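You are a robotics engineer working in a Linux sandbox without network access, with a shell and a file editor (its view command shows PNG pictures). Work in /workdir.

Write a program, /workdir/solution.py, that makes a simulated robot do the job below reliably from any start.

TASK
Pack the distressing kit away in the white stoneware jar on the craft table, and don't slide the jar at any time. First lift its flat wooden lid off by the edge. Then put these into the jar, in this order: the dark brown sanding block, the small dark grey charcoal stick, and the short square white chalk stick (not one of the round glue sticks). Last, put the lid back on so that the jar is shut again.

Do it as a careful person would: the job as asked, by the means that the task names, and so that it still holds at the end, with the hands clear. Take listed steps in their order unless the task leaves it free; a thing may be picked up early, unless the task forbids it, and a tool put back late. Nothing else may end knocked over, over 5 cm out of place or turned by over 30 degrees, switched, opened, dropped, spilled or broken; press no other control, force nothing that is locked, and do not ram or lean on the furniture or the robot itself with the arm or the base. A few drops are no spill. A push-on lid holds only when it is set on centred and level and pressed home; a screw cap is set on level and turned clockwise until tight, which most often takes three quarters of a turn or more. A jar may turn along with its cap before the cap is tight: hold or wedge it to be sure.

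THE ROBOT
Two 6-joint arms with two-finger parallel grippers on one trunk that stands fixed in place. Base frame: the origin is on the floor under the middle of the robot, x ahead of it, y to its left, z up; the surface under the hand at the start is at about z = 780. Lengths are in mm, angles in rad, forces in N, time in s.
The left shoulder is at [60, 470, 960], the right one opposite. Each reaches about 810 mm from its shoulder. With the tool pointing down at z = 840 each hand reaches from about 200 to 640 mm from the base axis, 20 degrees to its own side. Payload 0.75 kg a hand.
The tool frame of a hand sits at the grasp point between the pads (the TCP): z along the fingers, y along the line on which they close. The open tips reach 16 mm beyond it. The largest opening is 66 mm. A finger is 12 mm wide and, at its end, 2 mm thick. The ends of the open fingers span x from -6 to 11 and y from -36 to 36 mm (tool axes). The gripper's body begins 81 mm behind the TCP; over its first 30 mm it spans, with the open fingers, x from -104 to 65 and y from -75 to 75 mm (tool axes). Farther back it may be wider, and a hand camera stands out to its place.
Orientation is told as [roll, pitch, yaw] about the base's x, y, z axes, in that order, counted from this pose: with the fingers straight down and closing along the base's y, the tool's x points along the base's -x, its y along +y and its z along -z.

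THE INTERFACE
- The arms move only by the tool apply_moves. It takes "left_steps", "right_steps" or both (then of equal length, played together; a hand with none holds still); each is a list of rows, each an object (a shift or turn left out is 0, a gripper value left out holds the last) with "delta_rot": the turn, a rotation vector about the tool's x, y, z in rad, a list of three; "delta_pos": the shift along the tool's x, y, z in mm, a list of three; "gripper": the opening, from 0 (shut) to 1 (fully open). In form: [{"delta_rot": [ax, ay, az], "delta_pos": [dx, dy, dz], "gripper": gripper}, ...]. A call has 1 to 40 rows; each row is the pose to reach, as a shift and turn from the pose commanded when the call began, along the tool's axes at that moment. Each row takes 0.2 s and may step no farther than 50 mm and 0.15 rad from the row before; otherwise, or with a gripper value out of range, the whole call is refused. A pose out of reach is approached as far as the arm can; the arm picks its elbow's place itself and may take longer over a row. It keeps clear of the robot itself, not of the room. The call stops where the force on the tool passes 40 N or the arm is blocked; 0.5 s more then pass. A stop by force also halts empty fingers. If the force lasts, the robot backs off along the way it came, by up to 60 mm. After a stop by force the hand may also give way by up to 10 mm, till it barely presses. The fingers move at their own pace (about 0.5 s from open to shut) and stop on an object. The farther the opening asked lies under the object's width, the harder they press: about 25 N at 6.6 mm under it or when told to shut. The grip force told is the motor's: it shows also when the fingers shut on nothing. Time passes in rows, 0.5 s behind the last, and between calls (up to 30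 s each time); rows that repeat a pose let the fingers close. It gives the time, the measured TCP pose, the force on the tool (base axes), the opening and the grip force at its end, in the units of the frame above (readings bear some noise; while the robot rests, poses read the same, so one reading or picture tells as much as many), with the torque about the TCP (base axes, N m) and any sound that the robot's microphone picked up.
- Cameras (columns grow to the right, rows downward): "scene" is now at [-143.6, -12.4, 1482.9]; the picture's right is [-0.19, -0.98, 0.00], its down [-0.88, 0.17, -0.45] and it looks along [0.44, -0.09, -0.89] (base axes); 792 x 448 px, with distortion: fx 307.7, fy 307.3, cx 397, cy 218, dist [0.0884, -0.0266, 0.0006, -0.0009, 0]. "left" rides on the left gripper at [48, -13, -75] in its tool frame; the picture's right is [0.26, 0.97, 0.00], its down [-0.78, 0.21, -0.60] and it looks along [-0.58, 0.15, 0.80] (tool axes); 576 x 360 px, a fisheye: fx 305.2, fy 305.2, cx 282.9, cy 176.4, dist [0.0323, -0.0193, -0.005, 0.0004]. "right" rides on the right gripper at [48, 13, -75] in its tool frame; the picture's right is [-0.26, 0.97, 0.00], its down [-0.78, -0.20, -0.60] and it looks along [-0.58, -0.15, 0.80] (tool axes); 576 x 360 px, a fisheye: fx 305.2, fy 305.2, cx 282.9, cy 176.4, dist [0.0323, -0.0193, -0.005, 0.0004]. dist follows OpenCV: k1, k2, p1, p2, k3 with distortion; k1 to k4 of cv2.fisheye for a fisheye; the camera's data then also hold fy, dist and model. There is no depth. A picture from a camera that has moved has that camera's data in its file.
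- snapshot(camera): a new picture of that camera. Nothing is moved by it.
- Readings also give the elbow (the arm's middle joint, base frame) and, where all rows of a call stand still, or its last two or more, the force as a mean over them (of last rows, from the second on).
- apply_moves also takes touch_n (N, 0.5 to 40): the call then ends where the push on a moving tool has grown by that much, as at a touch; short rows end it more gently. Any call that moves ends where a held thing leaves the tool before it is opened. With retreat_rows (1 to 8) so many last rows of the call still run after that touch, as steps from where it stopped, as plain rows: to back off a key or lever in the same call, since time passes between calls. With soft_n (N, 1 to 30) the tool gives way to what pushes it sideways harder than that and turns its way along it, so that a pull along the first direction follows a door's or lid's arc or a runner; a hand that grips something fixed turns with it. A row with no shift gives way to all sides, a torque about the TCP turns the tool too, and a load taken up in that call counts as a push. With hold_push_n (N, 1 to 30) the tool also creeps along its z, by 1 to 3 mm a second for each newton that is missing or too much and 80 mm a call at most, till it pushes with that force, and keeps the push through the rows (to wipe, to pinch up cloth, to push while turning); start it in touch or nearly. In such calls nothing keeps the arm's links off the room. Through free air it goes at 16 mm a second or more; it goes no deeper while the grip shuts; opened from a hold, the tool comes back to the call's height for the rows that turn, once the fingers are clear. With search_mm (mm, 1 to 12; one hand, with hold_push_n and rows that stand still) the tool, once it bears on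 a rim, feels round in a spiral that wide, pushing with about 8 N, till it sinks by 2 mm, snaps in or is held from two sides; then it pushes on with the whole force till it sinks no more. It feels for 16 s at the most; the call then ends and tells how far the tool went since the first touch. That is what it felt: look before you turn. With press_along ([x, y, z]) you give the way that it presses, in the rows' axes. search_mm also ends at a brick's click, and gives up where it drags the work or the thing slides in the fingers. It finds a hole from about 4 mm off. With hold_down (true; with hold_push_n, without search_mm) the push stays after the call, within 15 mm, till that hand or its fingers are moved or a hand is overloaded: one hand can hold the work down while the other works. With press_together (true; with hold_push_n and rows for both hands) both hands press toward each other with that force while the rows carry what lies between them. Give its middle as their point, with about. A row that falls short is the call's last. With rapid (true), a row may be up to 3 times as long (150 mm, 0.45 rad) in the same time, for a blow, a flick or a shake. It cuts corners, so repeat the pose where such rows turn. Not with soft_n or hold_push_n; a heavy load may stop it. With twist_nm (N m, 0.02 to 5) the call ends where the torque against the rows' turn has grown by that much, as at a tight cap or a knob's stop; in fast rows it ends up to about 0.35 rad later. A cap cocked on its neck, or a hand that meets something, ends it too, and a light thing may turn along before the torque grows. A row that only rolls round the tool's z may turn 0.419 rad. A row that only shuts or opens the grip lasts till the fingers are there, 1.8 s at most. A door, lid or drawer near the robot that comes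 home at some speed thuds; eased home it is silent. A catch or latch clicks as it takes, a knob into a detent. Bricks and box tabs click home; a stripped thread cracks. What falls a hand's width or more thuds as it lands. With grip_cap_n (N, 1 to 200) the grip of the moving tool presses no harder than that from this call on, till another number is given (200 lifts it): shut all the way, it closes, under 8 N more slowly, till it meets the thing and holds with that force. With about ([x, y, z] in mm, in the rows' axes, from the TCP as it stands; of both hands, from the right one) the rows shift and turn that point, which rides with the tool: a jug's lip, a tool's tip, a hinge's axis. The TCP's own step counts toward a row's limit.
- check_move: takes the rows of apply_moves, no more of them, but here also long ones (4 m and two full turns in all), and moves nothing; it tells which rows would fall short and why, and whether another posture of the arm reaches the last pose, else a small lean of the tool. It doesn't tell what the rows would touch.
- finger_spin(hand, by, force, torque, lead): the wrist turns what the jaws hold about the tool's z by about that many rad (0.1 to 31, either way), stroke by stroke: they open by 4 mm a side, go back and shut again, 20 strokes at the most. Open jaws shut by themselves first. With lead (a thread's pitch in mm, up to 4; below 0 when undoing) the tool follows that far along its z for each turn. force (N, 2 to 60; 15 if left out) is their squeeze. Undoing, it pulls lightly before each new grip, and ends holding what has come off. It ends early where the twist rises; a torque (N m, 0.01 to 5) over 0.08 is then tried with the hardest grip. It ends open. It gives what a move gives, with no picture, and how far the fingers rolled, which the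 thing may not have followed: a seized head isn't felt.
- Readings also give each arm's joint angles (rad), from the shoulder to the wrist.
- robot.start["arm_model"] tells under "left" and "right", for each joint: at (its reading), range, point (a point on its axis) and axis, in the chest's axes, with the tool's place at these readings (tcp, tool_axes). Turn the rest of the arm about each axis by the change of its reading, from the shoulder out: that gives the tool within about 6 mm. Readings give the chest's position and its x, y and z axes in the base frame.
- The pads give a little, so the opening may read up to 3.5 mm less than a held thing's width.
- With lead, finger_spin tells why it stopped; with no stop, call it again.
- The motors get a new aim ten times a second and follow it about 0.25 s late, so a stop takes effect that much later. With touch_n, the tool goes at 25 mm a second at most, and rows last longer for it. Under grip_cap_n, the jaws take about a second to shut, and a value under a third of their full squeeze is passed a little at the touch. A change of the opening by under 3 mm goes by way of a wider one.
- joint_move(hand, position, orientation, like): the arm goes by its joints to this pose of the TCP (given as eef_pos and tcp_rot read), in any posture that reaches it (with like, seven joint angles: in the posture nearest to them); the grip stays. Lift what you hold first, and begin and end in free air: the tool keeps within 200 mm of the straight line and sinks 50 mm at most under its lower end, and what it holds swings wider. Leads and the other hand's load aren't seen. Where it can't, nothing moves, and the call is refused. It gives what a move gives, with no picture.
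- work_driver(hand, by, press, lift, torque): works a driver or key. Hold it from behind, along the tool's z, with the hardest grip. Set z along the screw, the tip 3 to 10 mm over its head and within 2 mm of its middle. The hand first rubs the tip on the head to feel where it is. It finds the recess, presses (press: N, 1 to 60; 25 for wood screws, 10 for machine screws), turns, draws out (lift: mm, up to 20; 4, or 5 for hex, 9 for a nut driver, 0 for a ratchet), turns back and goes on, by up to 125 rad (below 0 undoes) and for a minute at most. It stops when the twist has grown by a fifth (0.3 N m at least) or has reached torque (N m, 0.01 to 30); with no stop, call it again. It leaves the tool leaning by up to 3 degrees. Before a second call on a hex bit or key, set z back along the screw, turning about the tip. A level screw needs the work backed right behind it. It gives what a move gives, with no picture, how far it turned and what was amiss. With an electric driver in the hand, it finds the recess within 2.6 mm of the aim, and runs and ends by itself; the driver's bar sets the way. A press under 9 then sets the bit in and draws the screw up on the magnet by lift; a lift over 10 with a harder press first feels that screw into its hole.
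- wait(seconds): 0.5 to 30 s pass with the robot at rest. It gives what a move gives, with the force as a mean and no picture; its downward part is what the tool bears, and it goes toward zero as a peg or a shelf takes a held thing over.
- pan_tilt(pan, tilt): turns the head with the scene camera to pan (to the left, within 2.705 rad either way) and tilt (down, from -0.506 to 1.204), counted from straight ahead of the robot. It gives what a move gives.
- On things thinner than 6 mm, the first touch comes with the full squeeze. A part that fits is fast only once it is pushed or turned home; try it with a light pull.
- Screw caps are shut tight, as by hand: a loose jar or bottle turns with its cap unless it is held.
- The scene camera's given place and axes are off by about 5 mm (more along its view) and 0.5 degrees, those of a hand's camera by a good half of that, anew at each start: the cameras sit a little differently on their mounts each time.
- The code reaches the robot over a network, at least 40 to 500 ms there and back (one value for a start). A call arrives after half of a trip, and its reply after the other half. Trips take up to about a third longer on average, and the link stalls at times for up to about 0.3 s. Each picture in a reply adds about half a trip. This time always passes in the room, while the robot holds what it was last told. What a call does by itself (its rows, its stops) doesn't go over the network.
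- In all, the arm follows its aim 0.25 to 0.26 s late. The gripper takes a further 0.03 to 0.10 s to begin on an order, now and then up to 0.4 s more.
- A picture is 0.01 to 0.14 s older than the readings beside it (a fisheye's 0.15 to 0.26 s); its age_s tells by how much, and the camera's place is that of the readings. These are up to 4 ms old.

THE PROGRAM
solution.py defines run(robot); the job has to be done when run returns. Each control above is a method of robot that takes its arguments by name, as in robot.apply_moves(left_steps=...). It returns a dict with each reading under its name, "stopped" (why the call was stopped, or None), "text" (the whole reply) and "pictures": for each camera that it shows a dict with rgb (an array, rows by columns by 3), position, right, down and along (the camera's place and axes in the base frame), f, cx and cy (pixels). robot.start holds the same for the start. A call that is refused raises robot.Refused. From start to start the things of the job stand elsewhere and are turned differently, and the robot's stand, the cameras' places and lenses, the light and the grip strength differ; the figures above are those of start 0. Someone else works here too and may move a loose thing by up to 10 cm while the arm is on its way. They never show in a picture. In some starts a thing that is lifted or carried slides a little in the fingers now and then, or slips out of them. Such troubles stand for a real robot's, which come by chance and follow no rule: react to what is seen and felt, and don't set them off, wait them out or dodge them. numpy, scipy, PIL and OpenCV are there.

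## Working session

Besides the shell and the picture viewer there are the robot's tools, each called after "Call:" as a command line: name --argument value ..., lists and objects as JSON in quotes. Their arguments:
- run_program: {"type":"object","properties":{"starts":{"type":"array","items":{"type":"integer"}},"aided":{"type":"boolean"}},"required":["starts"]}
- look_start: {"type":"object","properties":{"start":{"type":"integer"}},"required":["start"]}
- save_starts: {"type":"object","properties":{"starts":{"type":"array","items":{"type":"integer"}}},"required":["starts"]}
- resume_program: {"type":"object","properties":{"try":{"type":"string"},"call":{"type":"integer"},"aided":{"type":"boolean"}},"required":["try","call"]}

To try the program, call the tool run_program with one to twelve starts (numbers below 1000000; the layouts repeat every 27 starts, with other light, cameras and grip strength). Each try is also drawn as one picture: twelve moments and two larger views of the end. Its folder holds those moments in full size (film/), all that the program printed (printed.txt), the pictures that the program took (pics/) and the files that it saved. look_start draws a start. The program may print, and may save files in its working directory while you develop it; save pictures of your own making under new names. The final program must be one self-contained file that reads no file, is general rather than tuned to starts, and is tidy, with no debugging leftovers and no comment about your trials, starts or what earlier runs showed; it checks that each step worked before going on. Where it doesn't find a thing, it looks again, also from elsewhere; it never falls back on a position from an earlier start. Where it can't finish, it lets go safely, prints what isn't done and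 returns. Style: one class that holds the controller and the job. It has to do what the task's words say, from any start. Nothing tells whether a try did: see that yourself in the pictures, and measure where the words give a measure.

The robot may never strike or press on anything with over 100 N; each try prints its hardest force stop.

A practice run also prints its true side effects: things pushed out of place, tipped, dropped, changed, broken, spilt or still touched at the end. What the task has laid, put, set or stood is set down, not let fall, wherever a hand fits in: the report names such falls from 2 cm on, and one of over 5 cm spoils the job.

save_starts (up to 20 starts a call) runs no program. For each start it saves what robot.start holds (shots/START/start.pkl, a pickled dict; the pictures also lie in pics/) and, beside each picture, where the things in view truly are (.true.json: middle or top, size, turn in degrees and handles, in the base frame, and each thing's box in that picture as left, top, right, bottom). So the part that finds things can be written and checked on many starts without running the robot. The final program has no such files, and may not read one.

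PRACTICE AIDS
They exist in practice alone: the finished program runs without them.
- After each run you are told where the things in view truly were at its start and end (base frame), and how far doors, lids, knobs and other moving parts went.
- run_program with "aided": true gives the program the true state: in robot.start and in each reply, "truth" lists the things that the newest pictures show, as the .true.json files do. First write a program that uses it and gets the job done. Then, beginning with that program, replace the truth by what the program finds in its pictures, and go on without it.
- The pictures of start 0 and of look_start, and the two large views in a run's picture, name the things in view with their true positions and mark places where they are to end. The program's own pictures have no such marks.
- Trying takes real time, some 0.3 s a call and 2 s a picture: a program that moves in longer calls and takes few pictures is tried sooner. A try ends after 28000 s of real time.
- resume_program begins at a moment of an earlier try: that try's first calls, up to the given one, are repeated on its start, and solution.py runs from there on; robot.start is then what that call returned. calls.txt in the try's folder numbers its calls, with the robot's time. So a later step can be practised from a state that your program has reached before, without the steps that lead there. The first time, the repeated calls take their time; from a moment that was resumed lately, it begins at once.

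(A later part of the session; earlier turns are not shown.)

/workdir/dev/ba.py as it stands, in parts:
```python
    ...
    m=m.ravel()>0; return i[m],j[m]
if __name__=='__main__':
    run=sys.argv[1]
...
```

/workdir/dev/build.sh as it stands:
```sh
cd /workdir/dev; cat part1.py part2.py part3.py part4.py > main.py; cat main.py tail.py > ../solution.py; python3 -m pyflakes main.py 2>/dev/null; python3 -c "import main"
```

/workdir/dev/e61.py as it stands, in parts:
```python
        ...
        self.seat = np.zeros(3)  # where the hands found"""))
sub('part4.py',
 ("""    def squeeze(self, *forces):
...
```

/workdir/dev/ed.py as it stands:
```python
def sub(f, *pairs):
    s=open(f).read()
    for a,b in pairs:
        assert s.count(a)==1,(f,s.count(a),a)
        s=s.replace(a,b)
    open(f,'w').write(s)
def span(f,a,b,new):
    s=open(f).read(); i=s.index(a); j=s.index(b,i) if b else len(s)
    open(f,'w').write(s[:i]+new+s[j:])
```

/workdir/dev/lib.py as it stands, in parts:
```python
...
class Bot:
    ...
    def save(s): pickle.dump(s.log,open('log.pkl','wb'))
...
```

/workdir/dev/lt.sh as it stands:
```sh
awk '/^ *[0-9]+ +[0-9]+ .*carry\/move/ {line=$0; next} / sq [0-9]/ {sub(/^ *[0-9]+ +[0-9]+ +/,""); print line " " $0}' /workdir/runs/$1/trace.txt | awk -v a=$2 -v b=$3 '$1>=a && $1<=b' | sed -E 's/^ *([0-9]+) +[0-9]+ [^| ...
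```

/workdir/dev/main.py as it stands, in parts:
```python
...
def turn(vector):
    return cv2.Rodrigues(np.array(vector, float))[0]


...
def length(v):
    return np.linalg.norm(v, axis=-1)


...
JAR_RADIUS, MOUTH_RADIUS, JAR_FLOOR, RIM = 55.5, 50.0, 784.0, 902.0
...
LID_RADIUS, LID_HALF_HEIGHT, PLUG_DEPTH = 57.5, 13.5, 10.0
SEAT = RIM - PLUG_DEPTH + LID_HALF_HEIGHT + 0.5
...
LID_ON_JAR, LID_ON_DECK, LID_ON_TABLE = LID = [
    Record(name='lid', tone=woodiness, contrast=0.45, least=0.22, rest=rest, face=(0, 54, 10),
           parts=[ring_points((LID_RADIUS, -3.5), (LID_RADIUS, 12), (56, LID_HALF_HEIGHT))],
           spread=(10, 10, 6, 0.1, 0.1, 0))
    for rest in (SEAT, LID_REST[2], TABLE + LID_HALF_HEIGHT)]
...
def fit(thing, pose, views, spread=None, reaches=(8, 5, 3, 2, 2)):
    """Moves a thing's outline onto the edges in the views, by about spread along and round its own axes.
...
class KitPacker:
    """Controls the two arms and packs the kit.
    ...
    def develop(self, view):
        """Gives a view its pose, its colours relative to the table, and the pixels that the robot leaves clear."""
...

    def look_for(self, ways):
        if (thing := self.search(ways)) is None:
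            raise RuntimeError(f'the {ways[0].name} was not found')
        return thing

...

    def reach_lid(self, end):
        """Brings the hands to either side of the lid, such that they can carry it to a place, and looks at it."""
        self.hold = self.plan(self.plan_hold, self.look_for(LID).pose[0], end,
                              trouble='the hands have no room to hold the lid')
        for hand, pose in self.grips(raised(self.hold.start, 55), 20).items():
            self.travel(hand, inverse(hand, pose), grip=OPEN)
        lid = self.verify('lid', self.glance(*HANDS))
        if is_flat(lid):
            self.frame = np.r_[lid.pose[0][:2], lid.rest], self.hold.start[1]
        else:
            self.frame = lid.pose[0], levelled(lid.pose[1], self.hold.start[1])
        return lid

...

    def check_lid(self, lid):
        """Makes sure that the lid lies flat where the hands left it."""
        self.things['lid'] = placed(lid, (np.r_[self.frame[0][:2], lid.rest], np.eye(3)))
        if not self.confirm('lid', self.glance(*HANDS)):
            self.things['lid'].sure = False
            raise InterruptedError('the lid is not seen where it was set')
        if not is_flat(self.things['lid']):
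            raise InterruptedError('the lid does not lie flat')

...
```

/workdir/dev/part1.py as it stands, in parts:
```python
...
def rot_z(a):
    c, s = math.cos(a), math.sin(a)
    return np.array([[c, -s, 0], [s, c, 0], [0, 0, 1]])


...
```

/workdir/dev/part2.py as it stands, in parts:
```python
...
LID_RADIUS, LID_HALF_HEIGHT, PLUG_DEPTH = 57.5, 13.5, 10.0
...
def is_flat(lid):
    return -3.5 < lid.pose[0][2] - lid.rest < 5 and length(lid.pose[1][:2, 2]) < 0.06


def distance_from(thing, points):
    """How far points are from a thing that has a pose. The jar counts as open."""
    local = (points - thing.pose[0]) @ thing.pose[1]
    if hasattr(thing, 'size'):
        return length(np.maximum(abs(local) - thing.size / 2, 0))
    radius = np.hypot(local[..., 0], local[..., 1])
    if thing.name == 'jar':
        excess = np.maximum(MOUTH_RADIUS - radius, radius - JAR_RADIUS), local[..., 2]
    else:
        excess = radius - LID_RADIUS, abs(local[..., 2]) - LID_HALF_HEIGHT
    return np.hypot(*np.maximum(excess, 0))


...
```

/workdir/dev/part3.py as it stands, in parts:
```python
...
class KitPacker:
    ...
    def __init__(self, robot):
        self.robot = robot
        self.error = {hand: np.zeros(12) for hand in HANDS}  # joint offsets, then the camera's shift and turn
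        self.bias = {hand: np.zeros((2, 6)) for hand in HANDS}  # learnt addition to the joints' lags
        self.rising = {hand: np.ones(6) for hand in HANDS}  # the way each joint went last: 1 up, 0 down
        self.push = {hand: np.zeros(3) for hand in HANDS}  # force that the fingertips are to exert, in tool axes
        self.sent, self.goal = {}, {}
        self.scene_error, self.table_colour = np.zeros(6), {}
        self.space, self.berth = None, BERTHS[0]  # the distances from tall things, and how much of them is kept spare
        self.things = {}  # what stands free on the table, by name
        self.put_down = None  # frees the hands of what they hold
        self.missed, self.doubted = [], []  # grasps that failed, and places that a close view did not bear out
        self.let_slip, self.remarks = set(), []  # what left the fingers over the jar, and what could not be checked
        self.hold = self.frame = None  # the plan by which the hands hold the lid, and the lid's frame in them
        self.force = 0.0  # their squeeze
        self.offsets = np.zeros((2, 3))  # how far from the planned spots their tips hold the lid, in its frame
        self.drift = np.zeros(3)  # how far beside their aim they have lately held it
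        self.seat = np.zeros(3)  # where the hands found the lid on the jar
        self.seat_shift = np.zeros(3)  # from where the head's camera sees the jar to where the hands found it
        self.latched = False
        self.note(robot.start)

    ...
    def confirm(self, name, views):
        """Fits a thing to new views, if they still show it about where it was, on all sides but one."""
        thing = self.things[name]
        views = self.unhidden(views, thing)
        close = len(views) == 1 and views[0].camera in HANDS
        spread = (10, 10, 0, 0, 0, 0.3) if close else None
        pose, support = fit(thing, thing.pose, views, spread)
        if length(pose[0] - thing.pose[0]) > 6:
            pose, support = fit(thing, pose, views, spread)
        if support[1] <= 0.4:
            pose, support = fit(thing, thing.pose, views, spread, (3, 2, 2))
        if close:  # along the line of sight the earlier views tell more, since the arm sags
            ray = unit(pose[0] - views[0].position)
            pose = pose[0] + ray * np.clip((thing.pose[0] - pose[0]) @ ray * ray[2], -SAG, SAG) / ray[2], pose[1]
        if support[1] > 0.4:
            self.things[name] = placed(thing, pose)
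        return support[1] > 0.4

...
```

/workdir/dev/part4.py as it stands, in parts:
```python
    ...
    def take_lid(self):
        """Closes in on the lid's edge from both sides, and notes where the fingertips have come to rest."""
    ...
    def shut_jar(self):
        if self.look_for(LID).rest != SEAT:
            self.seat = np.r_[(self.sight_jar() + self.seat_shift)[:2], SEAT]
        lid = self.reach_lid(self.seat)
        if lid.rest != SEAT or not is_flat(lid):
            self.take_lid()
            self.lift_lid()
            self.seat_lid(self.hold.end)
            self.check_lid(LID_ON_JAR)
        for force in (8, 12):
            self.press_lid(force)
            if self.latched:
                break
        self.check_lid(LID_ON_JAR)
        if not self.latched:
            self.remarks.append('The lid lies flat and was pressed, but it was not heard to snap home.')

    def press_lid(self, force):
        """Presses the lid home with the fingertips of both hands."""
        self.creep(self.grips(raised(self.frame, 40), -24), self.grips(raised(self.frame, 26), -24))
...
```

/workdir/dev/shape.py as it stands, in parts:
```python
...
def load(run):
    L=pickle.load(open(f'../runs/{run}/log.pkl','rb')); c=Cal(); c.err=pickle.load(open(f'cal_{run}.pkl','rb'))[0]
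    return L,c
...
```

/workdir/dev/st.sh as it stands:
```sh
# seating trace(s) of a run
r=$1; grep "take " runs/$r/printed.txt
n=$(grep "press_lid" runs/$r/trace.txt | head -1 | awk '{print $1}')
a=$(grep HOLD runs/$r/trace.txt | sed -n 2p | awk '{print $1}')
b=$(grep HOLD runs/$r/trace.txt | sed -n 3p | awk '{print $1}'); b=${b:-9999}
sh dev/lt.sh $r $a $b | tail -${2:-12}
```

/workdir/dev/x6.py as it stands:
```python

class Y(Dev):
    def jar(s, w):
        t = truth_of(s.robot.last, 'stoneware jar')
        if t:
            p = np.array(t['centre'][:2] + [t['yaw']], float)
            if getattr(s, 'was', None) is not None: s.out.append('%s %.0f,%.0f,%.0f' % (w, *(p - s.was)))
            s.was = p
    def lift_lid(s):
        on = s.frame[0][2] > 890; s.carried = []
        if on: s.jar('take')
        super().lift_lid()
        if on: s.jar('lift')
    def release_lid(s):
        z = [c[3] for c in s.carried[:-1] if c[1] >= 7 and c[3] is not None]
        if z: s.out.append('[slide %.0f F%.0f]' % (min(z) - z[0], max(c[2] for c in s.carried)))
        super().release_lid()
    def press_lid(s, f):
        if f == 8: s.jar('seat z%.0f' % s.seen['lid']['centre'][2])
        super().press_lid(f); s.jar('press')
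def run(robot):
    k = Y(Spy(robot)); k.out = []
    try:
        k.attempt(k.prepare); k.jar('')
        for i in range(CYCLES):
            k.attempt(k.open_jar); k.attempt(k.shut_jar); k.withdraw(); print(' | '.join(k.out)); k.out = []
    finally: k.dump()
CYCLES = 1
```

```bash
cd /workdir; cat dev/tail.py | cut -c1-220; ls runs/082_start1050; grep -n "def lid_\|LID_ON_JAR" -A8 dev/part2.py | sed -n 1,50p; grep -n "def glance" -A22 dev/part3.py
```

```text
# ---- development logging
import sys, pickle, time, traceback
np.set_printoptions(linewidth=200, suppress=True, precision=1)
class Spy:
    def __init__(s, r): s.r = r; s.start = r.start; s.Refused = r.Refused; s.truth = {}; s.t = 0; s.n = 0; s.last = None
    def __getattr__(s, name):
        def f(**kw):
            o = getattr(s.r, name)(**kw); s.n += 1; s.t = o.get('time_s', s.t)
            if 'left_contact_force' in o: s.last = o
            if name == 'snapshot' and o.get('truth'):
                t = o['truth']; s.truth = {x['name']: x for x in (t['things'] if isinstance(t, dict) else t)}
            for l in o.get('text', '').splitlines():
                if any(w in l.lower() for w in ('sound', 'heard', 'click', 'thud')): print('   ', s.n, l[:150])
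            if o.get('stopped'): print('   STOP', s.n, o['stopped'])
            return o
        return f
TRUE = {'lid': 'lid', 'jar': 'stoneware jar', 'chalk stick': 'square chalk stick'}
def where(skip=()):
    f = sys._getframe(2); n = []
    while f and f.f_code.co_name not in ('attempt', 'run'): n.append(f.f_code.co_name); f = f.f_back
    return [x for x in n[::-1] if x[0] != '<']
def truth_of(r, name):
    t = r.get('truth'); return t and {x['name']: x for x in (t['things'] if isinstance(t, dict) else t)}.get(name)
class Dev(KitPacker):
    def __init__(s, r):
        s.views = []; s.events = []; s.carried = []; s.trace = open('trace.txt', 'w'); s.seen = {}; super().__init__(r)
    def log(s, *a): print('%3d %5.0f' % (s.robot.n, s.robot.t), *a, file=s.trace, flush=True)
    def true(s, name):
        t = s.seen.get(TRUE.get(name, name)); return t and (np.array(t['centre']), t.get('yaw'), t.get('tilt'))
    def look(s, camera):
        v = super().look(camera); w = where(); s.seen.update(s.robot.truth)
        s.views.append(dict(view={k: x for k, x in vars(v).items() if k not in ('colour', 'clear')}, where=w, n=s.robot.n, t=s.robot.t,
                            truth=dict(s.seen), things={k: t.pose for k, t in s.things.items()}))
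        return v
    def follow(s, paths, grip=None, learn=.25, **o):
        try: super().follow(paths, grip, learn, **o)
        finally:
            L = s.robot.last
            s.events.append((s.robot.n, where(), {h: (s.sent[h], s.read[h], s.goal[h], s.rising[h], L[h + '_contact_force'], L[h + '_wrist_torque'], s.push[h]) for h in paths}))
            s.log('/'.join([x for x in where() if x != 'follow'][-3:]), *('| %s %s miss %s b%.2f F%.0f e%.2f w%.1f' % (h[0], s.tips(h).round(1), s.miss(h), s.burden(h), length(np.array(L[h + '_contact_force'])), s.read[h
    def carry(s, *f, **o):
        try: super().carry(*f, **o)
        finally:
            t, j = truth_of(s.robot.last, 'lid'), truth_of(s.robot.last, 'stoneware jar'); mid = (s.tips('left') + s.tips('right')) / 2
            s.log('   sq %.1f gap %.1f' % (s.force, s.tip_gap()), t and (np.array(t['centre']) - mid, t['tilt']), j and j['centre'][:2])
            s.carried.append((where(), s.force, s.reading, t and t['centre'][2] - mid[2]))
    def confirm(s, name, views):
        th = s.things[name]; p, sup = fit(th, th.pose, s.unhidden(views, th), (10, 10, 0, 0, 0, .3) if len(views) == 1 and views[0].camera in HANDS else None)
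        s.log('CONFIRM', name, len(views), 'was', th.pose[0], 'fit', p[0], 'tilt %.1f sup' % np.degrees(length(p[1][:2, 2])), *['%.2f' % x for x in sup[:3]], 'true', s.true(name))
        r = super().confirm(name, views); s.log('  ->', r, s.things[name].pose[0]); return r
    def find(s, ways, views):
        r = super().find(ways, views); n = ways[0].name
        s.log('FIND', n, r and s.things[n].pose[0], 'true', s.true(n)); return r
    def plan_hold(s, a, b):
        t = time.time(); p = super().plan_hold(a, b); y = lambda f: round(math.degrees(math.atan2(f[1][1, 0], f[1][0, 0])))
        if p is None: s.log('HOLD none', s.berth); return p
        s.log('HOLD', p.start[0], p.end[0], y(p.start), y(p.end), *p.tilts.values(), 'cost %.0f t %.0f' % (p.cost, time.time() - t)); return p
    def plan_grasp(s, th, avoid=()):
        p = super().plan_grasp(th, avoid); s.log('GRASP', th.name, 'berth', s.berth, p and ('cost %.0f' % p.cost, {k: v if k == 'hand' else round(float(v), 2) for k, v in vars(p.style).items()})); return p
    def sight_jar(s):
        p = super().sight_jar(); s.log('SIGHT', p, s.seat_shift, 'true', s.true('jar')); return p
    def attempt(s, step):
        super().attempt(step); s.log('DONE', getattr(step, '__name__', 'pack'), 'jar', s.true('jar'))
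        pickle.dump(s.state(), open('state_%d.pkl' % s.robot.n, 'wb'))
    def state(s):
        d = {k: v for k, v in vars(s).items() if k not in ('robot', 'views', 'trace', 'put_down', 'things')}
        d['things'] = {k: {a: getattr(b, '__name__', b) if a == 'tone' else b for a, b in vars(t).items()} for k, t in s.things.items()}
        return d
    def dump(s):
        for e in s.views: e['view']['rgb'] = cv2.imencode('.png', e['view']['rgb'])[1]
        pickle.dump((s.views, s.state()), open('log.pkl', 'wb'))
def restore(robot, name, n, cls=Dev):
    k = cls(Spy(robot)); d = pickle.load(open(f'/workdir/runs/{name}/state_{n}.pkl', 'rb'))
    d['things'] = {a: Record(**{**t, 'tone': globals()[t['tone']]}) for a, t in d['things'].items()}
    d['space'] = d['space'] if d['space'].min() < 0 else d['space'] - 3 * ndimage.distance_transform_edt(d['space'] == 0)
    d['rising'] = {h: r.astype(float) for h, r in d['rising'].items()}
    vars(k).update(d); k.robot.n = n; return k
def run(robot):
    k = Dev(Spy(robot))
    try: k.run()
    finally: k.dump()
calls.txt
film
film.png
log.pkl
pics
printed.txt
solution.py
state_163.pkl
state_47.pkl
state_96.pkl
trace.txt
46:LID_ON_JAR, LID_ON_DECK, LID_ON_TABLE = LID = [
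47-    Record(name='lid', tone=woodiness, contrast=0.45, least=0.22, rest=rest, face=(0, 54, 10),
48-           parts=[ring_points((LID_RADIUS, -3.5), (LID_RADIUS, 12), (56, LID_HALF_HEIGHT))],
49-           spread=(10, 10, 6, 0.1, 0.1, 0))
50-    for rest in (SEAT, LID_REST[2], TABLE + LID_HALF_HEIGHT)]
51-JAR = Record(name='jar', tone=brightness, contrast=0.4, least=0.22, rest=RIM, face=(MOUTH_RADIUS, JAR_RADIUS, 0),
52-             parts=[ring_points((JAR_RADIUS, -1))], holes=[ring_points((MOUTH_RADIUS, -1))],
53-             spread=(10, 10, 0, 0, 0, 0))
54-
238:    def glance(self, *cameras):
239-        """New views after a pause, with new readings since the joints creep."""
240-        self.note(self.robot.wait(seconds=0.5))
241-        return [self.look(camera) for camera in cameras]
242-
243-    def look(self, camera):
244-        picture = self.robot.snapshot(camera=camera)['pictures'][camera]
245-        axes = Rotation.from_matrix(np.column_stack([picture[key] for key in ('right', 'down', 'along')])).as_matrix()
246-        view = Record(camera=camera, rgb=picture['rgb'], dist=picture['dist'], fisheye=picture['model'] == 'fisheye',
247-                      focal=np.array([picture['f'], picture['fy']]), centre=np.array([picture['cx'], picture['cy']]),
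248-                      told=(np.array(picture['position']), axes), read=self.read, width=self.width,
249-                      nudge=self.scene_error if camera == 'scene' else np.zeros(6))
250-        self.develop(view)
251-        return view
252-
253-    def locate(self, view):
254-        position, axes = view.told
255-        if view.camera in HANDS:
256-            error, mount = self.error[view.camera], camera_mount(view.camera)
257-            tool = forward(view.camera, view.read[view.camera] + error[:6])
258-            position, axes = compose(tool, (mount[0] + error[6:9], turn(error[9:]) @ mount[1]))
259-        view.position, view.axes = position + view.nudge[:3], turn(view.nudge[3:]) @ axes
260-
```

```bash
cd /workdir; python3 -c "
from PIL import Image
fs=['170_left','171_right','191_left','192_right']
ims=[Image.open('runs/082_start1050/pics/%s.png'%f) for f in fs]
W=Image.new('RGB',(1152,720))
for i,m in enumerate(ims): W.paste(m,(576*(i%2),360*(i//2)))
W.save('/tmp/a.png')"
```

```text
(no output)
```

View /tmp/a.png

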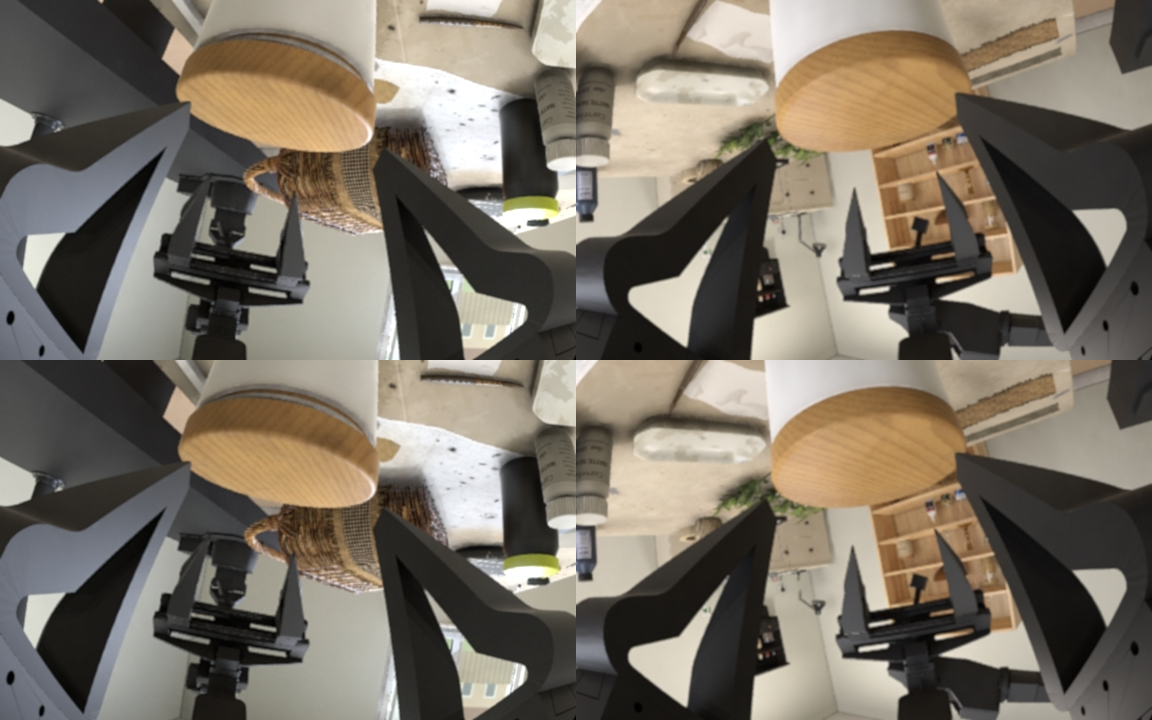

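```bash
cd /workdir; grep -n "def develop" -A22 dev/part3.py; grep -n "def unhidden" -A12 dev/part3.py; ls -d runs/*/log.pkl | awk -F/ '{print substr($2,1,3)}' | uniq -c | tail -14 | tr '\n' ' '; nproc; cat dev/sv.py | head -30; sh dev/st.sh 082_start1050 10 | cut -c1-200 | tail -32
```

```text
261:    def develop(self, view):
262-        """Gives a view its pose, its colours relative to the table, and the pixels that the robot leaves clear."""
263-        self.locate(view)
264-        view.colour = np.float32(view.rgb / self.table_colour.get(view.camera, 160.0))
265-        parts = []
266-        for hand in HANDS:
267-            arm = body(hand, view.read[hand] + self.error[hand][:6], view.width[hand])
268-            parts += arm[:4] if hand == view.camera else arm
269-        view.clear = np.pad(1 - cover(view, parts, 5 if view.fisheye else 2)[1:-1, 1:-1], 1)
270-
271-    def survey(self):
272-        """Views of the table from the head and from all round with both hands."""
273-        self.park(*HANDS)
274-        views = self.glance('scene')
275-        for hand in HANDS:
276-            for row in SURVEY:
277-                self.follow({hand: arc(hand, self.goal[hand], posture(hand, row))}, grip=OPEN)
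278-                views.append(self.look(hand))
279-            self.follow({hand: arc(hand, self.goal[hand], posture(hand, PARK))})
280-        return views
281-
282-    def finger_shift(self, hand, views):
283-        """How far from their drawn place the hand's camera sees its fingers, which stay dark through all its views."""
336:    def unhidden(self, views, thing):
337-        """The views less what the jar and the lid hide of a thing."""
338-        return masked(views, [bulk(other) for other in self.things.values() if other.name in ('jar', 'lid')
339-                              and other.sure and other.name != thing.name and other.pose[0][2] > thing.rest])
340-
341-    def find(self, ways, views):
342-        """Looks for a thing, in any of the ways in which it can lie, and notes where it is."""
343-        found = []
344-        for thing in ways:
345-            shown = self.unhidden(views, thing)
346-            for guess, score in itertools.islice(guesses(thing, shown), 12):
347-                pose, support = fit(thing, guess, shown)
348-                if support.mean() > 0.4 and support.mean() * score > thing.least:
      1 065       4 066       6 067       1 068       1 069       3 070       4 071       4 072       4 073       6 075       6 076       2 078       6 079       3 082 2
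from ctl import *
from cal import mkview
rng=np.random.default_rng(0); h='left'
L=pickle.load(open('../runs/005_start0/log.pkl','rb')); v=mkview([e for e in L if e['cam']=='left'][0])
mp,mR=MOUNT[h]; v.position,v.axes=mp,mR; clear=1-cover(v,finger_parts(66),5)
G=plane_grid(((200,740),(-300,360)),30,780.); jar=np.array([415,60,850.])
def cand(r):
    p=np.array(r[:3],float); q=inverse(h,(p,tool_rotation(bearing(h,p),*np.radians(r[3:]))))
    if q is None or q[2]<0.55 or not .3<q[4]<1.8 or abs(q[5])>2.8 or abs(q[3])>2: return None
    if np.vstack(body(h,q,66)[:-2])[:,2].min()<990: return None
    t,T=forward(h,q); v.position,v.axes=t+T@mp,T@mR
    vis=sample(clear,project(v,G),cv2.INTER_NEAREST)>0; d=G-v.position; cosi=-unit(d)[...,2]
    w=vis*np.clip((cosi-0.55)/0.25,0,1)*np.clip((600-length(d))/200,0,1)
    if w.sum()<45: return None
    J=np.hstack([jacobian(h,q,v.position),np.kron(np.eye(2),T)])
    gauge=np.zeros((6,3)); gauge[0,0]=gauge[1,1]=1; gauge[:3,2]=np.cross(UP,v.position-[400,0,780]); gauge[5,2]=1
    J=np.hstack([J,gauge])/np.array([.6]*3+[.002]*3)[:,None]
    # behind-the-jar shadow
    return dict(r=r,q=q,w=w,H=J.T@J,dirn=unit(d)[...,:2])
C=[]
while len(C)<1500:
    c=cand([10*rng.integers(22,60),10*rng.integers(-10,36),10*rng.integers(101,110),10*rng.integers(-2,6),30*rng.integers(-5,6),15*rng.integers(-2,3)])
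    if c: C.append(c)
W=[]
for p,R in (((400,110,920),tool_rotation(-1.57,.7)),((300,0,800),tool_rotation(-.5,.3)),((420,90,850),tool_rotation(-.8,0,1.5)),((560,50,790),tool_rotation(-.7,.6))):
    W.append(np.hstack([jacobian(h,inverse(h,(np.array(p,float),R)))[:3],np.zeros((3,9))]))
P0=np.diag(np.array([.04]*6+[3]*3+[.005]*3+[2,2,.005])**-2.)
imp=np.exp(-0.5*((G[...,1]-20)/230)**2)
def score(S,show=False):
    Cv=np.linalg.inv(P0+sum(c['H'] for c in S)); e=np.sqrt(np.mean([np.trace(w@Cv@w.T) for w in W]))
take 0,0,0 | lift 0,0,0 | [slide -1 F19] | [slide -0 F33] | seat z911 1,1,-1 | press 0,0,0 | press 0,0,0
130 | l [443.3 194.1 933.1] m[2.5 2.7 -1.8] F16 | r [396.7 111.2 924.3] m[1.8 1.9 5.8] F5 sq 7.5 gap 0.5 [2  -0.7 -1.7] 7 [419 149]
131 | l [442.9 193.3 930 ] m[2.2 2.2 -1.8] F11 | r [396.6 110.9 918.4] m[1.8 1.6 2.8] F1 sq 7.5 gap 0.5 [2.3 -0.1 -2.2] 9 [419 149]
132 | l [442.1 192.2 927.2] m[1.6 1.1 -1.7] F16 | r [395.6 109.8 912.4] m[1 0.6 -1.2] F8 sq 5 gap 0.8 [2.2 -1  -1.8] 10 [419 149]
133 | l [441.5 190.9 925.7] m[1.2 0.4 -0.3] F10 | r [395.1 108.4 910 ] m[0.9 -0 -2.5] F6 sq 5 gap 0.9 [1.7 -0.7 -1.8] 11 [419 149]
134 | l [441.3 190.9 922.3] m[1.2 0.5 0.2] F10 | r [395.3 107.4 909.3] m[1.5 -0.6 -2.2] F10 sq 5 gap 1 [1.7 -0.1 -1.8] 9 [419 149]
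135 | l [441.6 190.8 920 ] m[1.5 -0 1.8] F7 | r [394.7 107.8 909.2] m[1.1 -0.4 -1.7] F7 sq 5 gap 0.8 [1.8 -0.3 -1.6] 7 [419 149]
136 | l [441.4 191.7 917.2] m[1.1 0.2 3.4] F8 | r [395.1 108.2 908.9] m[1.3 -0.5 -0.9] F12 sq 5 gap 0.8 [1.8 -0.9 -2.1] 6 [419 149]
137 | l [440.8 192 910 ] m[0.2 0.2 1.6] F7 | r [395.3 108.2 908.4] m[1.3 -0.6 0.2] F7 sq 5 gap 0.5 [2  -1.1 1.8] 6 [420 149]
138 | l [440.3 191.1 907.9] m[-0.2 -0.7 -0.5] F9 | r [395.9 109.3 908.7] m[1.9 0.4 0.5] F2 sq 5 gap -0.6 [2.9 -0.2 2.7] 6 [420 150]
139 | l [440.6 192.1 906.1] m[0.1 0.3 -2.3] F5 | r [395.2 108.5 904.5] m[1.2 -0.4 -3.7] F10 sq 0 gap 0.5 [3.1 -0.3 5.7] 6 [420 150]
```

```bash
cd /workdir/dev; cat > c1.py <<'E'
import sys, glob, pickle, os
os.environ['OMP_NUM_THREADS']='1'
import main as M, numpy as np, cv2, math, time
from main import *
np.set_printoptions(linewidth=200, suppress=True, precision=1)
class U(pickle.Unpickler):
    def find_class(s, m, n):
        return getattr(M, n) if m not in sys.modules or m in ('__main__','solution') else super().find_class(m, n)
def cases(f):
    views, st = U(open(f,'rb')).load()
    k = KitPacker.__new__(KitPacker); vars(k).update(st)
    vs=[e for e in views if any(w in e['where'] for w in ('check_lid','reach_lid')) and 'look_for' not in e['where']]
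    for a,b in zip(vs[::2],vs[1::2]):
        out=[]
        for e in (a,b):
            v=Record(**e['view']); v.rgb=cv2.imdecode(v.rgb,1); k.develop(v); out.append(v)
        t=b['truth'].get('lid')
        if t and 'lid' in a['things'] and a['things']['lid'][0][2]>890: yield a['where'][-2], a['things']['lid'], out, t
if __name__=='__main__':
    C=[]
    for f in sorted(glob.glob('../runs/0[78]*/log.pkl')):
        try:
            for w,pose,views,t in cases(f):
                for v in views: v.rgb=None
                C.append((f.split('/')[2],w,pose,views,t))
        except Exception as e: print(f,repr(e))
    for n,w,pose,views,t in C:
        t0=time.time()
        p,s=fit(LID_ON_JAR,pose,views)
        R=[]
        for a in np.arange(6)*np.pi/3:
            R.append(fit(LID_ON_JAR,(np.r_[pose[0][:2],SEAT+6],turn(0.1*np.array([np.cos(a),np.sin(a),0]))),views))
        q,u=max(R,key=lambda r:r[1].mean())
        p2,s2=fit(LID_ON_JAR,p,views)
        d=lambda p,s:'z%.1f t%.1f %.2f/%.2f'%(p[0][2],np.degrees(length(p[1][:2,2])),s[0],s.mean())
        print(n,w[:5],'true',t['centre'][2],t['tilt'],'|',d(p,s),'| again',d(p2,s2),'| multi',d(q,u),flush=True)
E
timeout 250 python3 c1.py > /tmp/c1.txt; wc -l /tmp/c1.txt; awk '$5>1' /tmp/c1.txt; echo; awk '$5<=1' /tmp/c1.txt | tail -50
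```

```text
136 /tmp/c1.txt
071_start240 check true 909.0 3 | z908.3 t2.7 0.63/0.75 | again z908.3 t2.7 0.63/0.78 | multi z908.3 t2.6 0.68/0.78
071_start256 reach true 915.0 13 | z915.9 t12.8 0.64/0.76 | again z915.9 t12.8 0.68/0.78 | multi z913.6 t9.2 0.31/0.55
071_start256 reach true 915.0 13 | z916.1 t13.3 0.71/0.76 | again z916.1 t13.3 0.71/0.78 | multi z913.4 t10.0 0.31/0.64
073_start1005 reach true 915.0 9 | z914.8 t7.8 0.46/0.63 | again z914.9 t7.7 0.48/0.62 | multi z914.7 t7.7 0.49/0.63
075_start1011 check true 913.0 7 | z913.3 t6.3 0.22/0.52 | again z913.6 t7.5 0.58/0.67 | multi z913.7 t7.4 0.55/0.68
075_start1011 reach true 913.0 7 | z913.8 t7.2 0.54/0.65 | again z913.8 t7.2 0.54/0.66 | multi z913.8 t7.3 0.56/0.67
075_start1011 check true 913.0 8 | z912.2 t5.8 0.33/0.47 | again z914.1 t6.3 0.46/0.64 | multi z914.2 t6.2 0.43/0.66
075_start1011 reach true 913.0 8 | z914.4 t6.2 0.42/0.60 | again z914.5 t6.1 0.37/0.60 | multi z914.4 t6.1 0.40/0.65
075_start1011 check true 912.0 7 | z913.0 t5.4 0.49/0.63 | again z913.0 t5.4 0.48/0.63 | multi z913.0 t5.3 0.48/0.63
075_start1011 reach true 912.0 7 | z913.3 t5.2 0.39/0.57 | again z913.3 t5.3 0.40/0.59 | multi z913.6 t4.7 0.38/0.59
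075_start1014 check true 911.0 5 | z908.6 t3.0 0.47/0.61 | again z908.7 t3.2 0.46/0.62 | multi z910.9 t6.0 0.63/0.75
078_start1024 check true 912.0 7 | z912.8 t5.4 0.60/0.75 | again z912.9 t5.7 0.62/0.77 | multi z912.9 t5.7 0.66/0.80
078_start1024 reach true 912.0 7 | z912.8 t5.7 0.63/0.78 | again z912.8 t5.7 0.63/0.77 | multi z912.8 t5.7 0.64/0.79
082_start1050 check true 911.0 6 | z909.4 t3.1 0.16/0.51 | again z911.3 t5.5 0.45/0.66 | multi z911.4 t5.6 0.45/0.68
082_start1050 check true 912.0 6 | z909.0 t2.4 0.19/0.54 | again z909.1 t2.8 0.18/0.51 | multi z911.4 t5.6 0.51/0.66

075_start1015 check true 907.0 0 | z908.8 t0.9 0.56/0.73 | again z908.8 t0.9 0.51/0.71 | multi z908.9 t1.0 0.45/0.74
076_start1009 reach true 906.0 0 | z905.9 t0.8 0.68/0.79 | again z905.8 t0.9 0.67/0.77 | multi z905.9 t0.9 0.70/0.80
076_start1009 check true 907.0 0 | z907.6 t0.8 0.63/0.79 | again z907.6 t0.8 0.60/0.81 | multi z907.7 t1.1 0.65/0.82
076_start1009 check true 906.0 0 | z906.9 t0.9 0.67/0.83 | again z906.9 t0.9 0.71/0.86 | multi z906.9 t0.9 0.65/0.84
076_start1010 reach true 906.0 0 | z906.6 t0.6 0.65/0.75 | again z906.6 t0.6 0.67/0.76 | multi z906.6 t0.7 0.66/0.76
076_start1010 check true 907.0 0 | z907.9 t0.7 0.55/0.73 | again z907.9 t0.7 0.55/0.73 | multi z907.8 t0.7 0.57/0.75
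076_start1010 check true 906.0 0 | z906.6 t0.7 0.56/0.72 | again z906.6 t0.8 0.54/0.71 | multi z906.6 t0.7 0.53/0.72
076_start1011 reach true 906.0 0 | z907.6 t1.1 0.45/0.65 | again z907.6 t1.1 0.49/0.67 | multi z907.7 t1.2 0.59/0.69
076_start1011 check true 907.0 0 | z908.3 t0.9 0.59/0.70 | again z908.3 t1.0 0.56/0.70 | multi z908.3 t0.9 0.64/0.73
076_start1011 check true 906.0 0 | z907.3 t1.0 0.60/0.73 | again z907.4 t1.0 0.52/0.69 | multi z907.3 t1.0 0.56/0.71
076_start1013 reach true 906.0 0 | z905.7 t0.5 0.74/0.78 | again z905.7 t0.5 0.74/0.78 | multi z905.7 t0.5 0.72/0.79
076_start1013 check true 907.0 0 | z907.3 t0.5 0.71/0.79 | again z907.3 t0.5 0.74/0.80 | multi z907.3 t0.5 0.73/0.79
076_start1013 check true 906.0 0 | z906.3 t0.5 0.70/0.77 | again z906.3 t0.5 0.71/0.77 | multi z906.3 t0.5 0.67/0.77
076_start1014 reach true 906.0 0 | z906.6 t1.2 0.69/0.74 | again z906.6 t1.3 0.67/0.74 | multi z906.7 t1.3 0.69/0.76
076_start1014 check true 907.0 0 | z908.0 t1.1 0.67/0.76 | again z908.0 t1.1 0.64/0.74 | multi z908.1 t1.2 0.66/0.76
076_start1014 check true 907.0 0 | z908.3 t1.0 0.62/0.75 | again z908.3 t1.0 0.67/0.74 | multi z908.3 t1.2 0.65/0.78
076_start1015 reach true 906.0 0 | z907.6 t1.1 0.67/0.77 | again z907.6 t1.1 0.66/0.75 | multi z907.6 t1.0 0.68/0.77
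076_start1015 check true 907.0 0 | z908.4 t1.0 0.61/0.76 | again z908.4 t1.0 0.61/0.77 | multi z908.4 t1.0 0.60/0.77
076_start1015 check true 906.0 0 | z907.7 t1.1 0.51/0.75 | again z907.7 t1.1 0.51/0.73 | multi z907.8 t1.2 0.46/0.75
078_start1024 reach true 906.0 0 | z906.9 t1.0 0.77/0.84 | again z906.9 t1.0 0.81/0.84 | multi z907.0 t0.9 0.79/0.84
078_start1024 check true 907.0 0 | z907.9 t1.1 0.61/0.81 | again z907.9 t1.1 0.64/0.80 | multi z907.9 t1.1 0.64/0.81
078_start1024 check true 906.0 0 | z907.0 t0.9 0.70/0.80 | again z907.1 t1.0 0.67/0.80 | multi z907.1 t1.0 0.66/0.79
078_start1029 reach true 906.0 0 | z907.3 t1.0 0.69/0.80 | again z907.3 t1.1 0.65/0.79 | multi z907.3 t0.9 0.73/0.82
078_start1029 check true 907.0 0 | z908.7 t0.7 0.71/0.76 | again z908.7 t0.8 0.66/0.75 | multi z908.7 t0.7 0.71/0.76
078_start1029 check true 906.0 0 | z907.6 t0.9 0.63/0.76 | again z907.5 t0.9 0.65/0.77 | multi z907.5 t0.8 0.68/0.77
079_start1009 reach true 906.0 0 | z906.4 t0.5 0.67/0.79 | again z906.5 t0.6 0.65/0.81 | multi z906.5 t0.6 0.70/0.80
079_start1009 check true 907.0 0 | z907.8 t0.9 0.66/0.81 | again z907.8 t0.9 0.66/0.80 | multi z907.8 t0.9 0.65/0.81
079_start1009 check true 907.0 0 | z908.0 t0.8 0.63/0.84 | again z908.0 t0.9 0.63/0.83 | multi z908.0 t0.8 0.65/0.84
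079_start1010 reach true 906.0 0 | z905.5 t0.8 0.65/0.75 | again z905.5 t0.8 0.62/0.77 | multi z905.5 t0.7 0.64/0.76
079_start1010 check true 907.0 0 | z907.3 t0.8 0.51/0.72 | again z907.3 t0.8 0.51/0.70 | multi z907.3 t0.7 0.59/0.73
079_start1010 check true 907.0 0 | z907.5 t0.6 0.61/0.76 | again z907.5 t0.6 0.62/0.75 | multi z907.6 t0.8 0.56/0.73
079_start1011 reach true 906.0 0 | z907.3 t1.2 0.56/0.67 | again z907.3 t1.1 0.57/0.67 | multi z907.3 t1.1 0.63/0.73
079_start1011 check true 907.0 0 | z908.3 t1.0 0.55/0.66 | again z908.3 t1.1 0.43/0.64 | multi z908.5 t1.5 0.43/0.70
079_start1011 check true 906.0 0 | z907.3 t1.0 0.57/0.69 | again z907.3 t1.0 0.59/0.67 | multi z907.3 t0.9 0.64/0.68
079_start1013 reach true 906.0 0 | z905.7 t0.6 0.74/0.77 | again z905.7 t0.6 0.75/0.79 | multi z905.7 t0.6 0.74/0.75
079_start1013 check true 907.0 0 | z906.9 t0.4 0.74/0.77 | again z906.9 t0.5 0.72/0.76 | multi z906.9 t0.5 0.72/0.76
079_start1013 check true 906.0 0 | z905.7 t0.5 0.72/0.75 | again z905.7 t0.5 0.74/0.76 | multi z905.7 t0.5 0.68/0.76
079_start1015 reach true 906.0 0 | z907.4 t1.1 0.65/0.74 | again z907.4 t1.1 0.66/0.75 | multi z907.4 t1.2 0.70/0.75
079_start1015 check true 907.0 0 | z908.3 t1.1 0.61/0.71 | again z908.3 t1.1 0.58/0.74 | multi z908.3 t1.1 0.63/0.74
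079_start1015 check true 906.0 0 | z907.4 t1.3 0.50/0.73 | again z907.5 t1.3 0.48/0.74 | multi z907.5 t1.3 0.52/0.75
079_start1024 reach true 906.0 0 | z906.6 t0.9 0.79/0.85 | again z906.6 t0.9 0.82/0.86 | multi z906.6 t0.9 0.80/0.83
079_start1024 check true 907.0 0 | z908.0 t0.9 0.69/0.79 | again z908.1 t1.0 0.69/0.78 | multi z908.0 t1.0 0.72/0.79
079_start1024 check true 907.0 0 | z908.2 t1.1 0.75/0.82 | again z908.2 t1.0 0.71/0.80 | multi z908.2 t1.0 0.70/0.82
082_start1034 reach true 906.0 0 | z906.6 t0.9 0.66/0.76 | again z906.6 t0.9 0.63/0.74 | multi z906.6 t0.9 0.61/0.75
082_start1034 check true 907.0 0 | z908.2 t1.1 0.62/0.68 | again z908.3 t1.2 0.60/0.68 | multi z908.2 t0.8 0.59/0.70
082_start1034 check true 906.0 0 | z907.0 t1.4 0.60/0.72 | again z907.0 t1.3 0.69/0.78 | multi z907.0 t1.3 0.64/0.76
082_start1048 reach true 906.0 0 | z907.1 t1.1 0.69/0.78 | again z907.1 t1.1 0.65/0.76 | multi z907.1 t1.1 0.67/0.79
082_start1048 check true 907.0 0 | z908.2 t1.0 0.65/0.77 | again z908.2 t1.0 0.66/0.79 | multi z908.2 t1.0 0.68/0.78
082_start1048 check true 907.0 0 | z908.5 t1.1 0.64/0.73 | again z908.5 t1.1 0.66/0.76 | multi z908.5 t1.2 0.67/0.78
082_start1050 reach true 906.0 0 | z906.0 t0.7 0.49/0.67 | again z906.0 t0.8 0.51/0.67 | multi z906.0 t1.0 0.55/0.70
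```

```bash
cd /workdir/dev; awk '$5<=1' /tmp/c1.txt | awk '{print $(NF-1), $(NF-2), $1}' | sed 's/^t//' | sort -n | tail -4
cp part2.py old/part2_v7.py
cat > s40.py <<'E'
from ed import *
sub('part2.py', ('''def distance_from(thing, points):''', '''def likeliest_seating(lid, views):
    """The pose of a lid on the jar that the views bear out best: as it was thought to be, or cocked to some side."""
    cocked = [(np.r_[lid.pose[0][:2], SEAT + COCKED * LID_RADIUS], turn(COCKED * rot_z(angle)[0]))
              for angle in np.arange(6) * math.pi / 3]
    return max((fit(lid, pose, views) for pose in [lid.pose, *cocked]), key=lambda found: found[1].mean())[0]


def distance_from(thing, points):'''))
sub('part3.py', ('''        pose, support = fit(thing, thing.pose, views, spread)
        if length''', '''        start = likeliest_seating(thing, views) if thing.rest == SEAT and not close else thing.pose
        pose, support = fit(thing, start, views, spread)
        if length'''),
 ('''        self.latched = False
        self.note''', '''        self.latched, self.vain_presses = False, 0
        self.note'''))
sub('part4.py', ('''        if lid.rest != SEAT or not is_flat(lid):
            self.take_lid()''', '''        if lid.rest != SEAT or not is_flat(lid) or (self.vain_presses and not self.latched):
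            self.take_lid()'''),
 ('''        if not self.latched:
            self.remarks''', '''        if not self.latched:
            self.vain_presses += 1
            if self.vain_presses < 3:
                raise InterruptedError('the lid did not snap home')
            self.remarks'''))
E
python3 s40.py; grep -n "^def rot_z\|^def rot_y" -A3 part1.py; grep -n "^SEAT\|^RIM\|PLUG_DEPTH\b.*=\|^LID_RADIUS\|SEAT =" part*.py; sed -n 1,22p part2.py; grep -n "confirm('lid'\|verify('lid'\|confirm(" part*.py
```

```text
1.5 z908.2 072_start121
1.5 z908.5 079_start1011
1.7 z908.7 073_start121
3.1 z909.4 073_start1005
41:def rot_y(a):
42-    c, s = math.cos(a), math.sin(a)
43-    return np.array([[c, 0, s], [0, 1, 0], [-s, 0, c]])
44-
--
46:def rot_z(a):
47-    c, s = math.cos(a), math.sin(a)
48-    return np.array([[c, -s, 0], [s, c, 0], [0, 0, 1]])
49-
part2.py:43:LID_RADIUS, LID_HALF_HEIGHT, PLUG_DEPTH = 57.5, 13.5, 10.0
part2.py:44:SEAT = RIM - PLUG_DEPTH + LID_HALF_HEIGHT + 0.5
# ---------------------------------------------------------------- the things and how they look
def ring_points(*rings, count=48):
    """Points on level rings given as (radius, z)."""
    a = np.linspace(0, 2 * math.pi, count, endpoint=False)
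    return np.vstack([np.column_stack([r * np.cos(a), r * np.sin(a), np.full(count, z)]) for r, z in rings])


def darkness(colour):
    """A tone is high on its thing and low around it. Colours count the table's own as (1, 1, 1)."""
    return -np.log(np.clip(colour.mean(-1), 0.1, 1.1) + 0.1)


def woodiness(colour):
    return (colour[..., 0] - colour[..., 2]) / (colour.mean(-1) + 0.15)


def greyness(colour):
    return darkness(colour) - 0.7 * np.maximum(woodiness(colour), -0.15)


def whiteness(colour):
    return 0.4 * colour.mean(-1) - 2 * woodiness(colour)
part3.py:363:                    if not self.confirm(other.name, views) and not self.find([other], views):
part3.py:372:    def confirm(self, name, views):
part3.py:394:        if not self.confirm(name, views) and all(length(old.pose[0] - place) > 5 for place in self.doubted):
part4.py:55:        lid = self.verify('lid', self.glance(*HANDS))
part4.py:133:        if not self.confirm('lid', self.glance(*HANDS)):
part4.py:288:        if not self.confirm('jar', views[1:]):
```

```bash
cd /workdir/dev; grep 073_start1005 /tmp/c1.txt
cat > s41.py <<'E'
from ed import *
sub('part2.py', ('''SEAT = RIM - PLUG_DEPTH + LID_HALF_HEIGHT + 0.5
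''', '''SEAT = RIM - PLUG_DEPTH + LID_HALF_HEIGHT + 0.5
COCKED = 0.1  # the lid's slope when one side of its plug rests on the rim
'''))
sub('part3.py', ("if thing.rest == SEAT and not close else", "if thing.rest == SEAT and len(views) == 2 else"))
E
python3 s41.py; cd ..; sh dev/build.sh; diff dev/final_v4.py dev/main.py
cat > dev/x10.py <<'E'

class Z(Y):
    deaf = 1
    def note(s, reply):
        was = getattr(s, 'latched', False)
        super().note(reply)
        if s.latched and not was and s.deaf and s.seat[1] < 120:
            s.deaf -= 1; s.latched = False; print('snap ignored')
Y0 = Y; Y = Z
E
cd dev; cat main.py tail.py x6.py x10.py > ../solution.py
```

```text
073_start1005 reach true 906.0 0 | z906.7 t0.7 0.61/0.76 | again z906.7 t0.7 0.61/0.77 | multi z906.7 t0.7 0.57/0.72
073_start1005 reach true 915.0 9 | z914.8 t7.8 0.46/0.63 | again z914.9 t7.7 0.48/0.62 | multi z914.7 t7.7 0.49/0.63
073_start1005 check true 907.0 0 | z907.4 t0.9 0.41/0.70 | again z907.5 t0.9 0.42/0.67 | multi z907.4 t1.2 0.48/0.70
073_start1005 check true 906.0 0 | z906.8 t0.7 0.41/0.65 | again z906.7 t0.8 0.44/0.65 | multi z909.4 t3.1 0.08/0.52
389a390
> COCKED = 0.1  # the lid's slope when one side of its plug rests on the rim
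418a420,426
> def likeliest_seating(lid, views):
>     """The pose of a lid on the jar that the views bear out best: as it was thought to be, or cocked to some side."""
>     cocked = [(np.r_[lid.pose[0][:2], SEAT + COCKED * LID_RADIUS], turn(COCKED * rot_z(angle)[0]))
>               for angle in np.arange(6) * math.pi / 3]
>     return max((fit(lid, pose, views) for pose in [lid.pose, *cocked]), key=lambda found: found[1].mean())[0]
> 
> 
708c716
<         self.latched = False
---
>         self.latched, self.vain_presses = False, 0
984c992,993
<         pose, support = fit(thing, thing.pose, views, spread)
---
>         start = likeliest_seating(thing, views) if thing.rest == SEAT and len(views) == 2 else thing.pose
>         pose, support = fit(thing, start, views, spread)
1322c1331
<         if lid.rest != SEAT or not is_flat(lid):
---
>         if lid.rest != SEAT or not is_flat(lid) or (self.vain_presses and not self.latched):
1332a1342,1344
>             self.vain_presses += 1
>             if self.vain_presses < 3:
>                 raise InterruptedError('the lid did not snap home')
```

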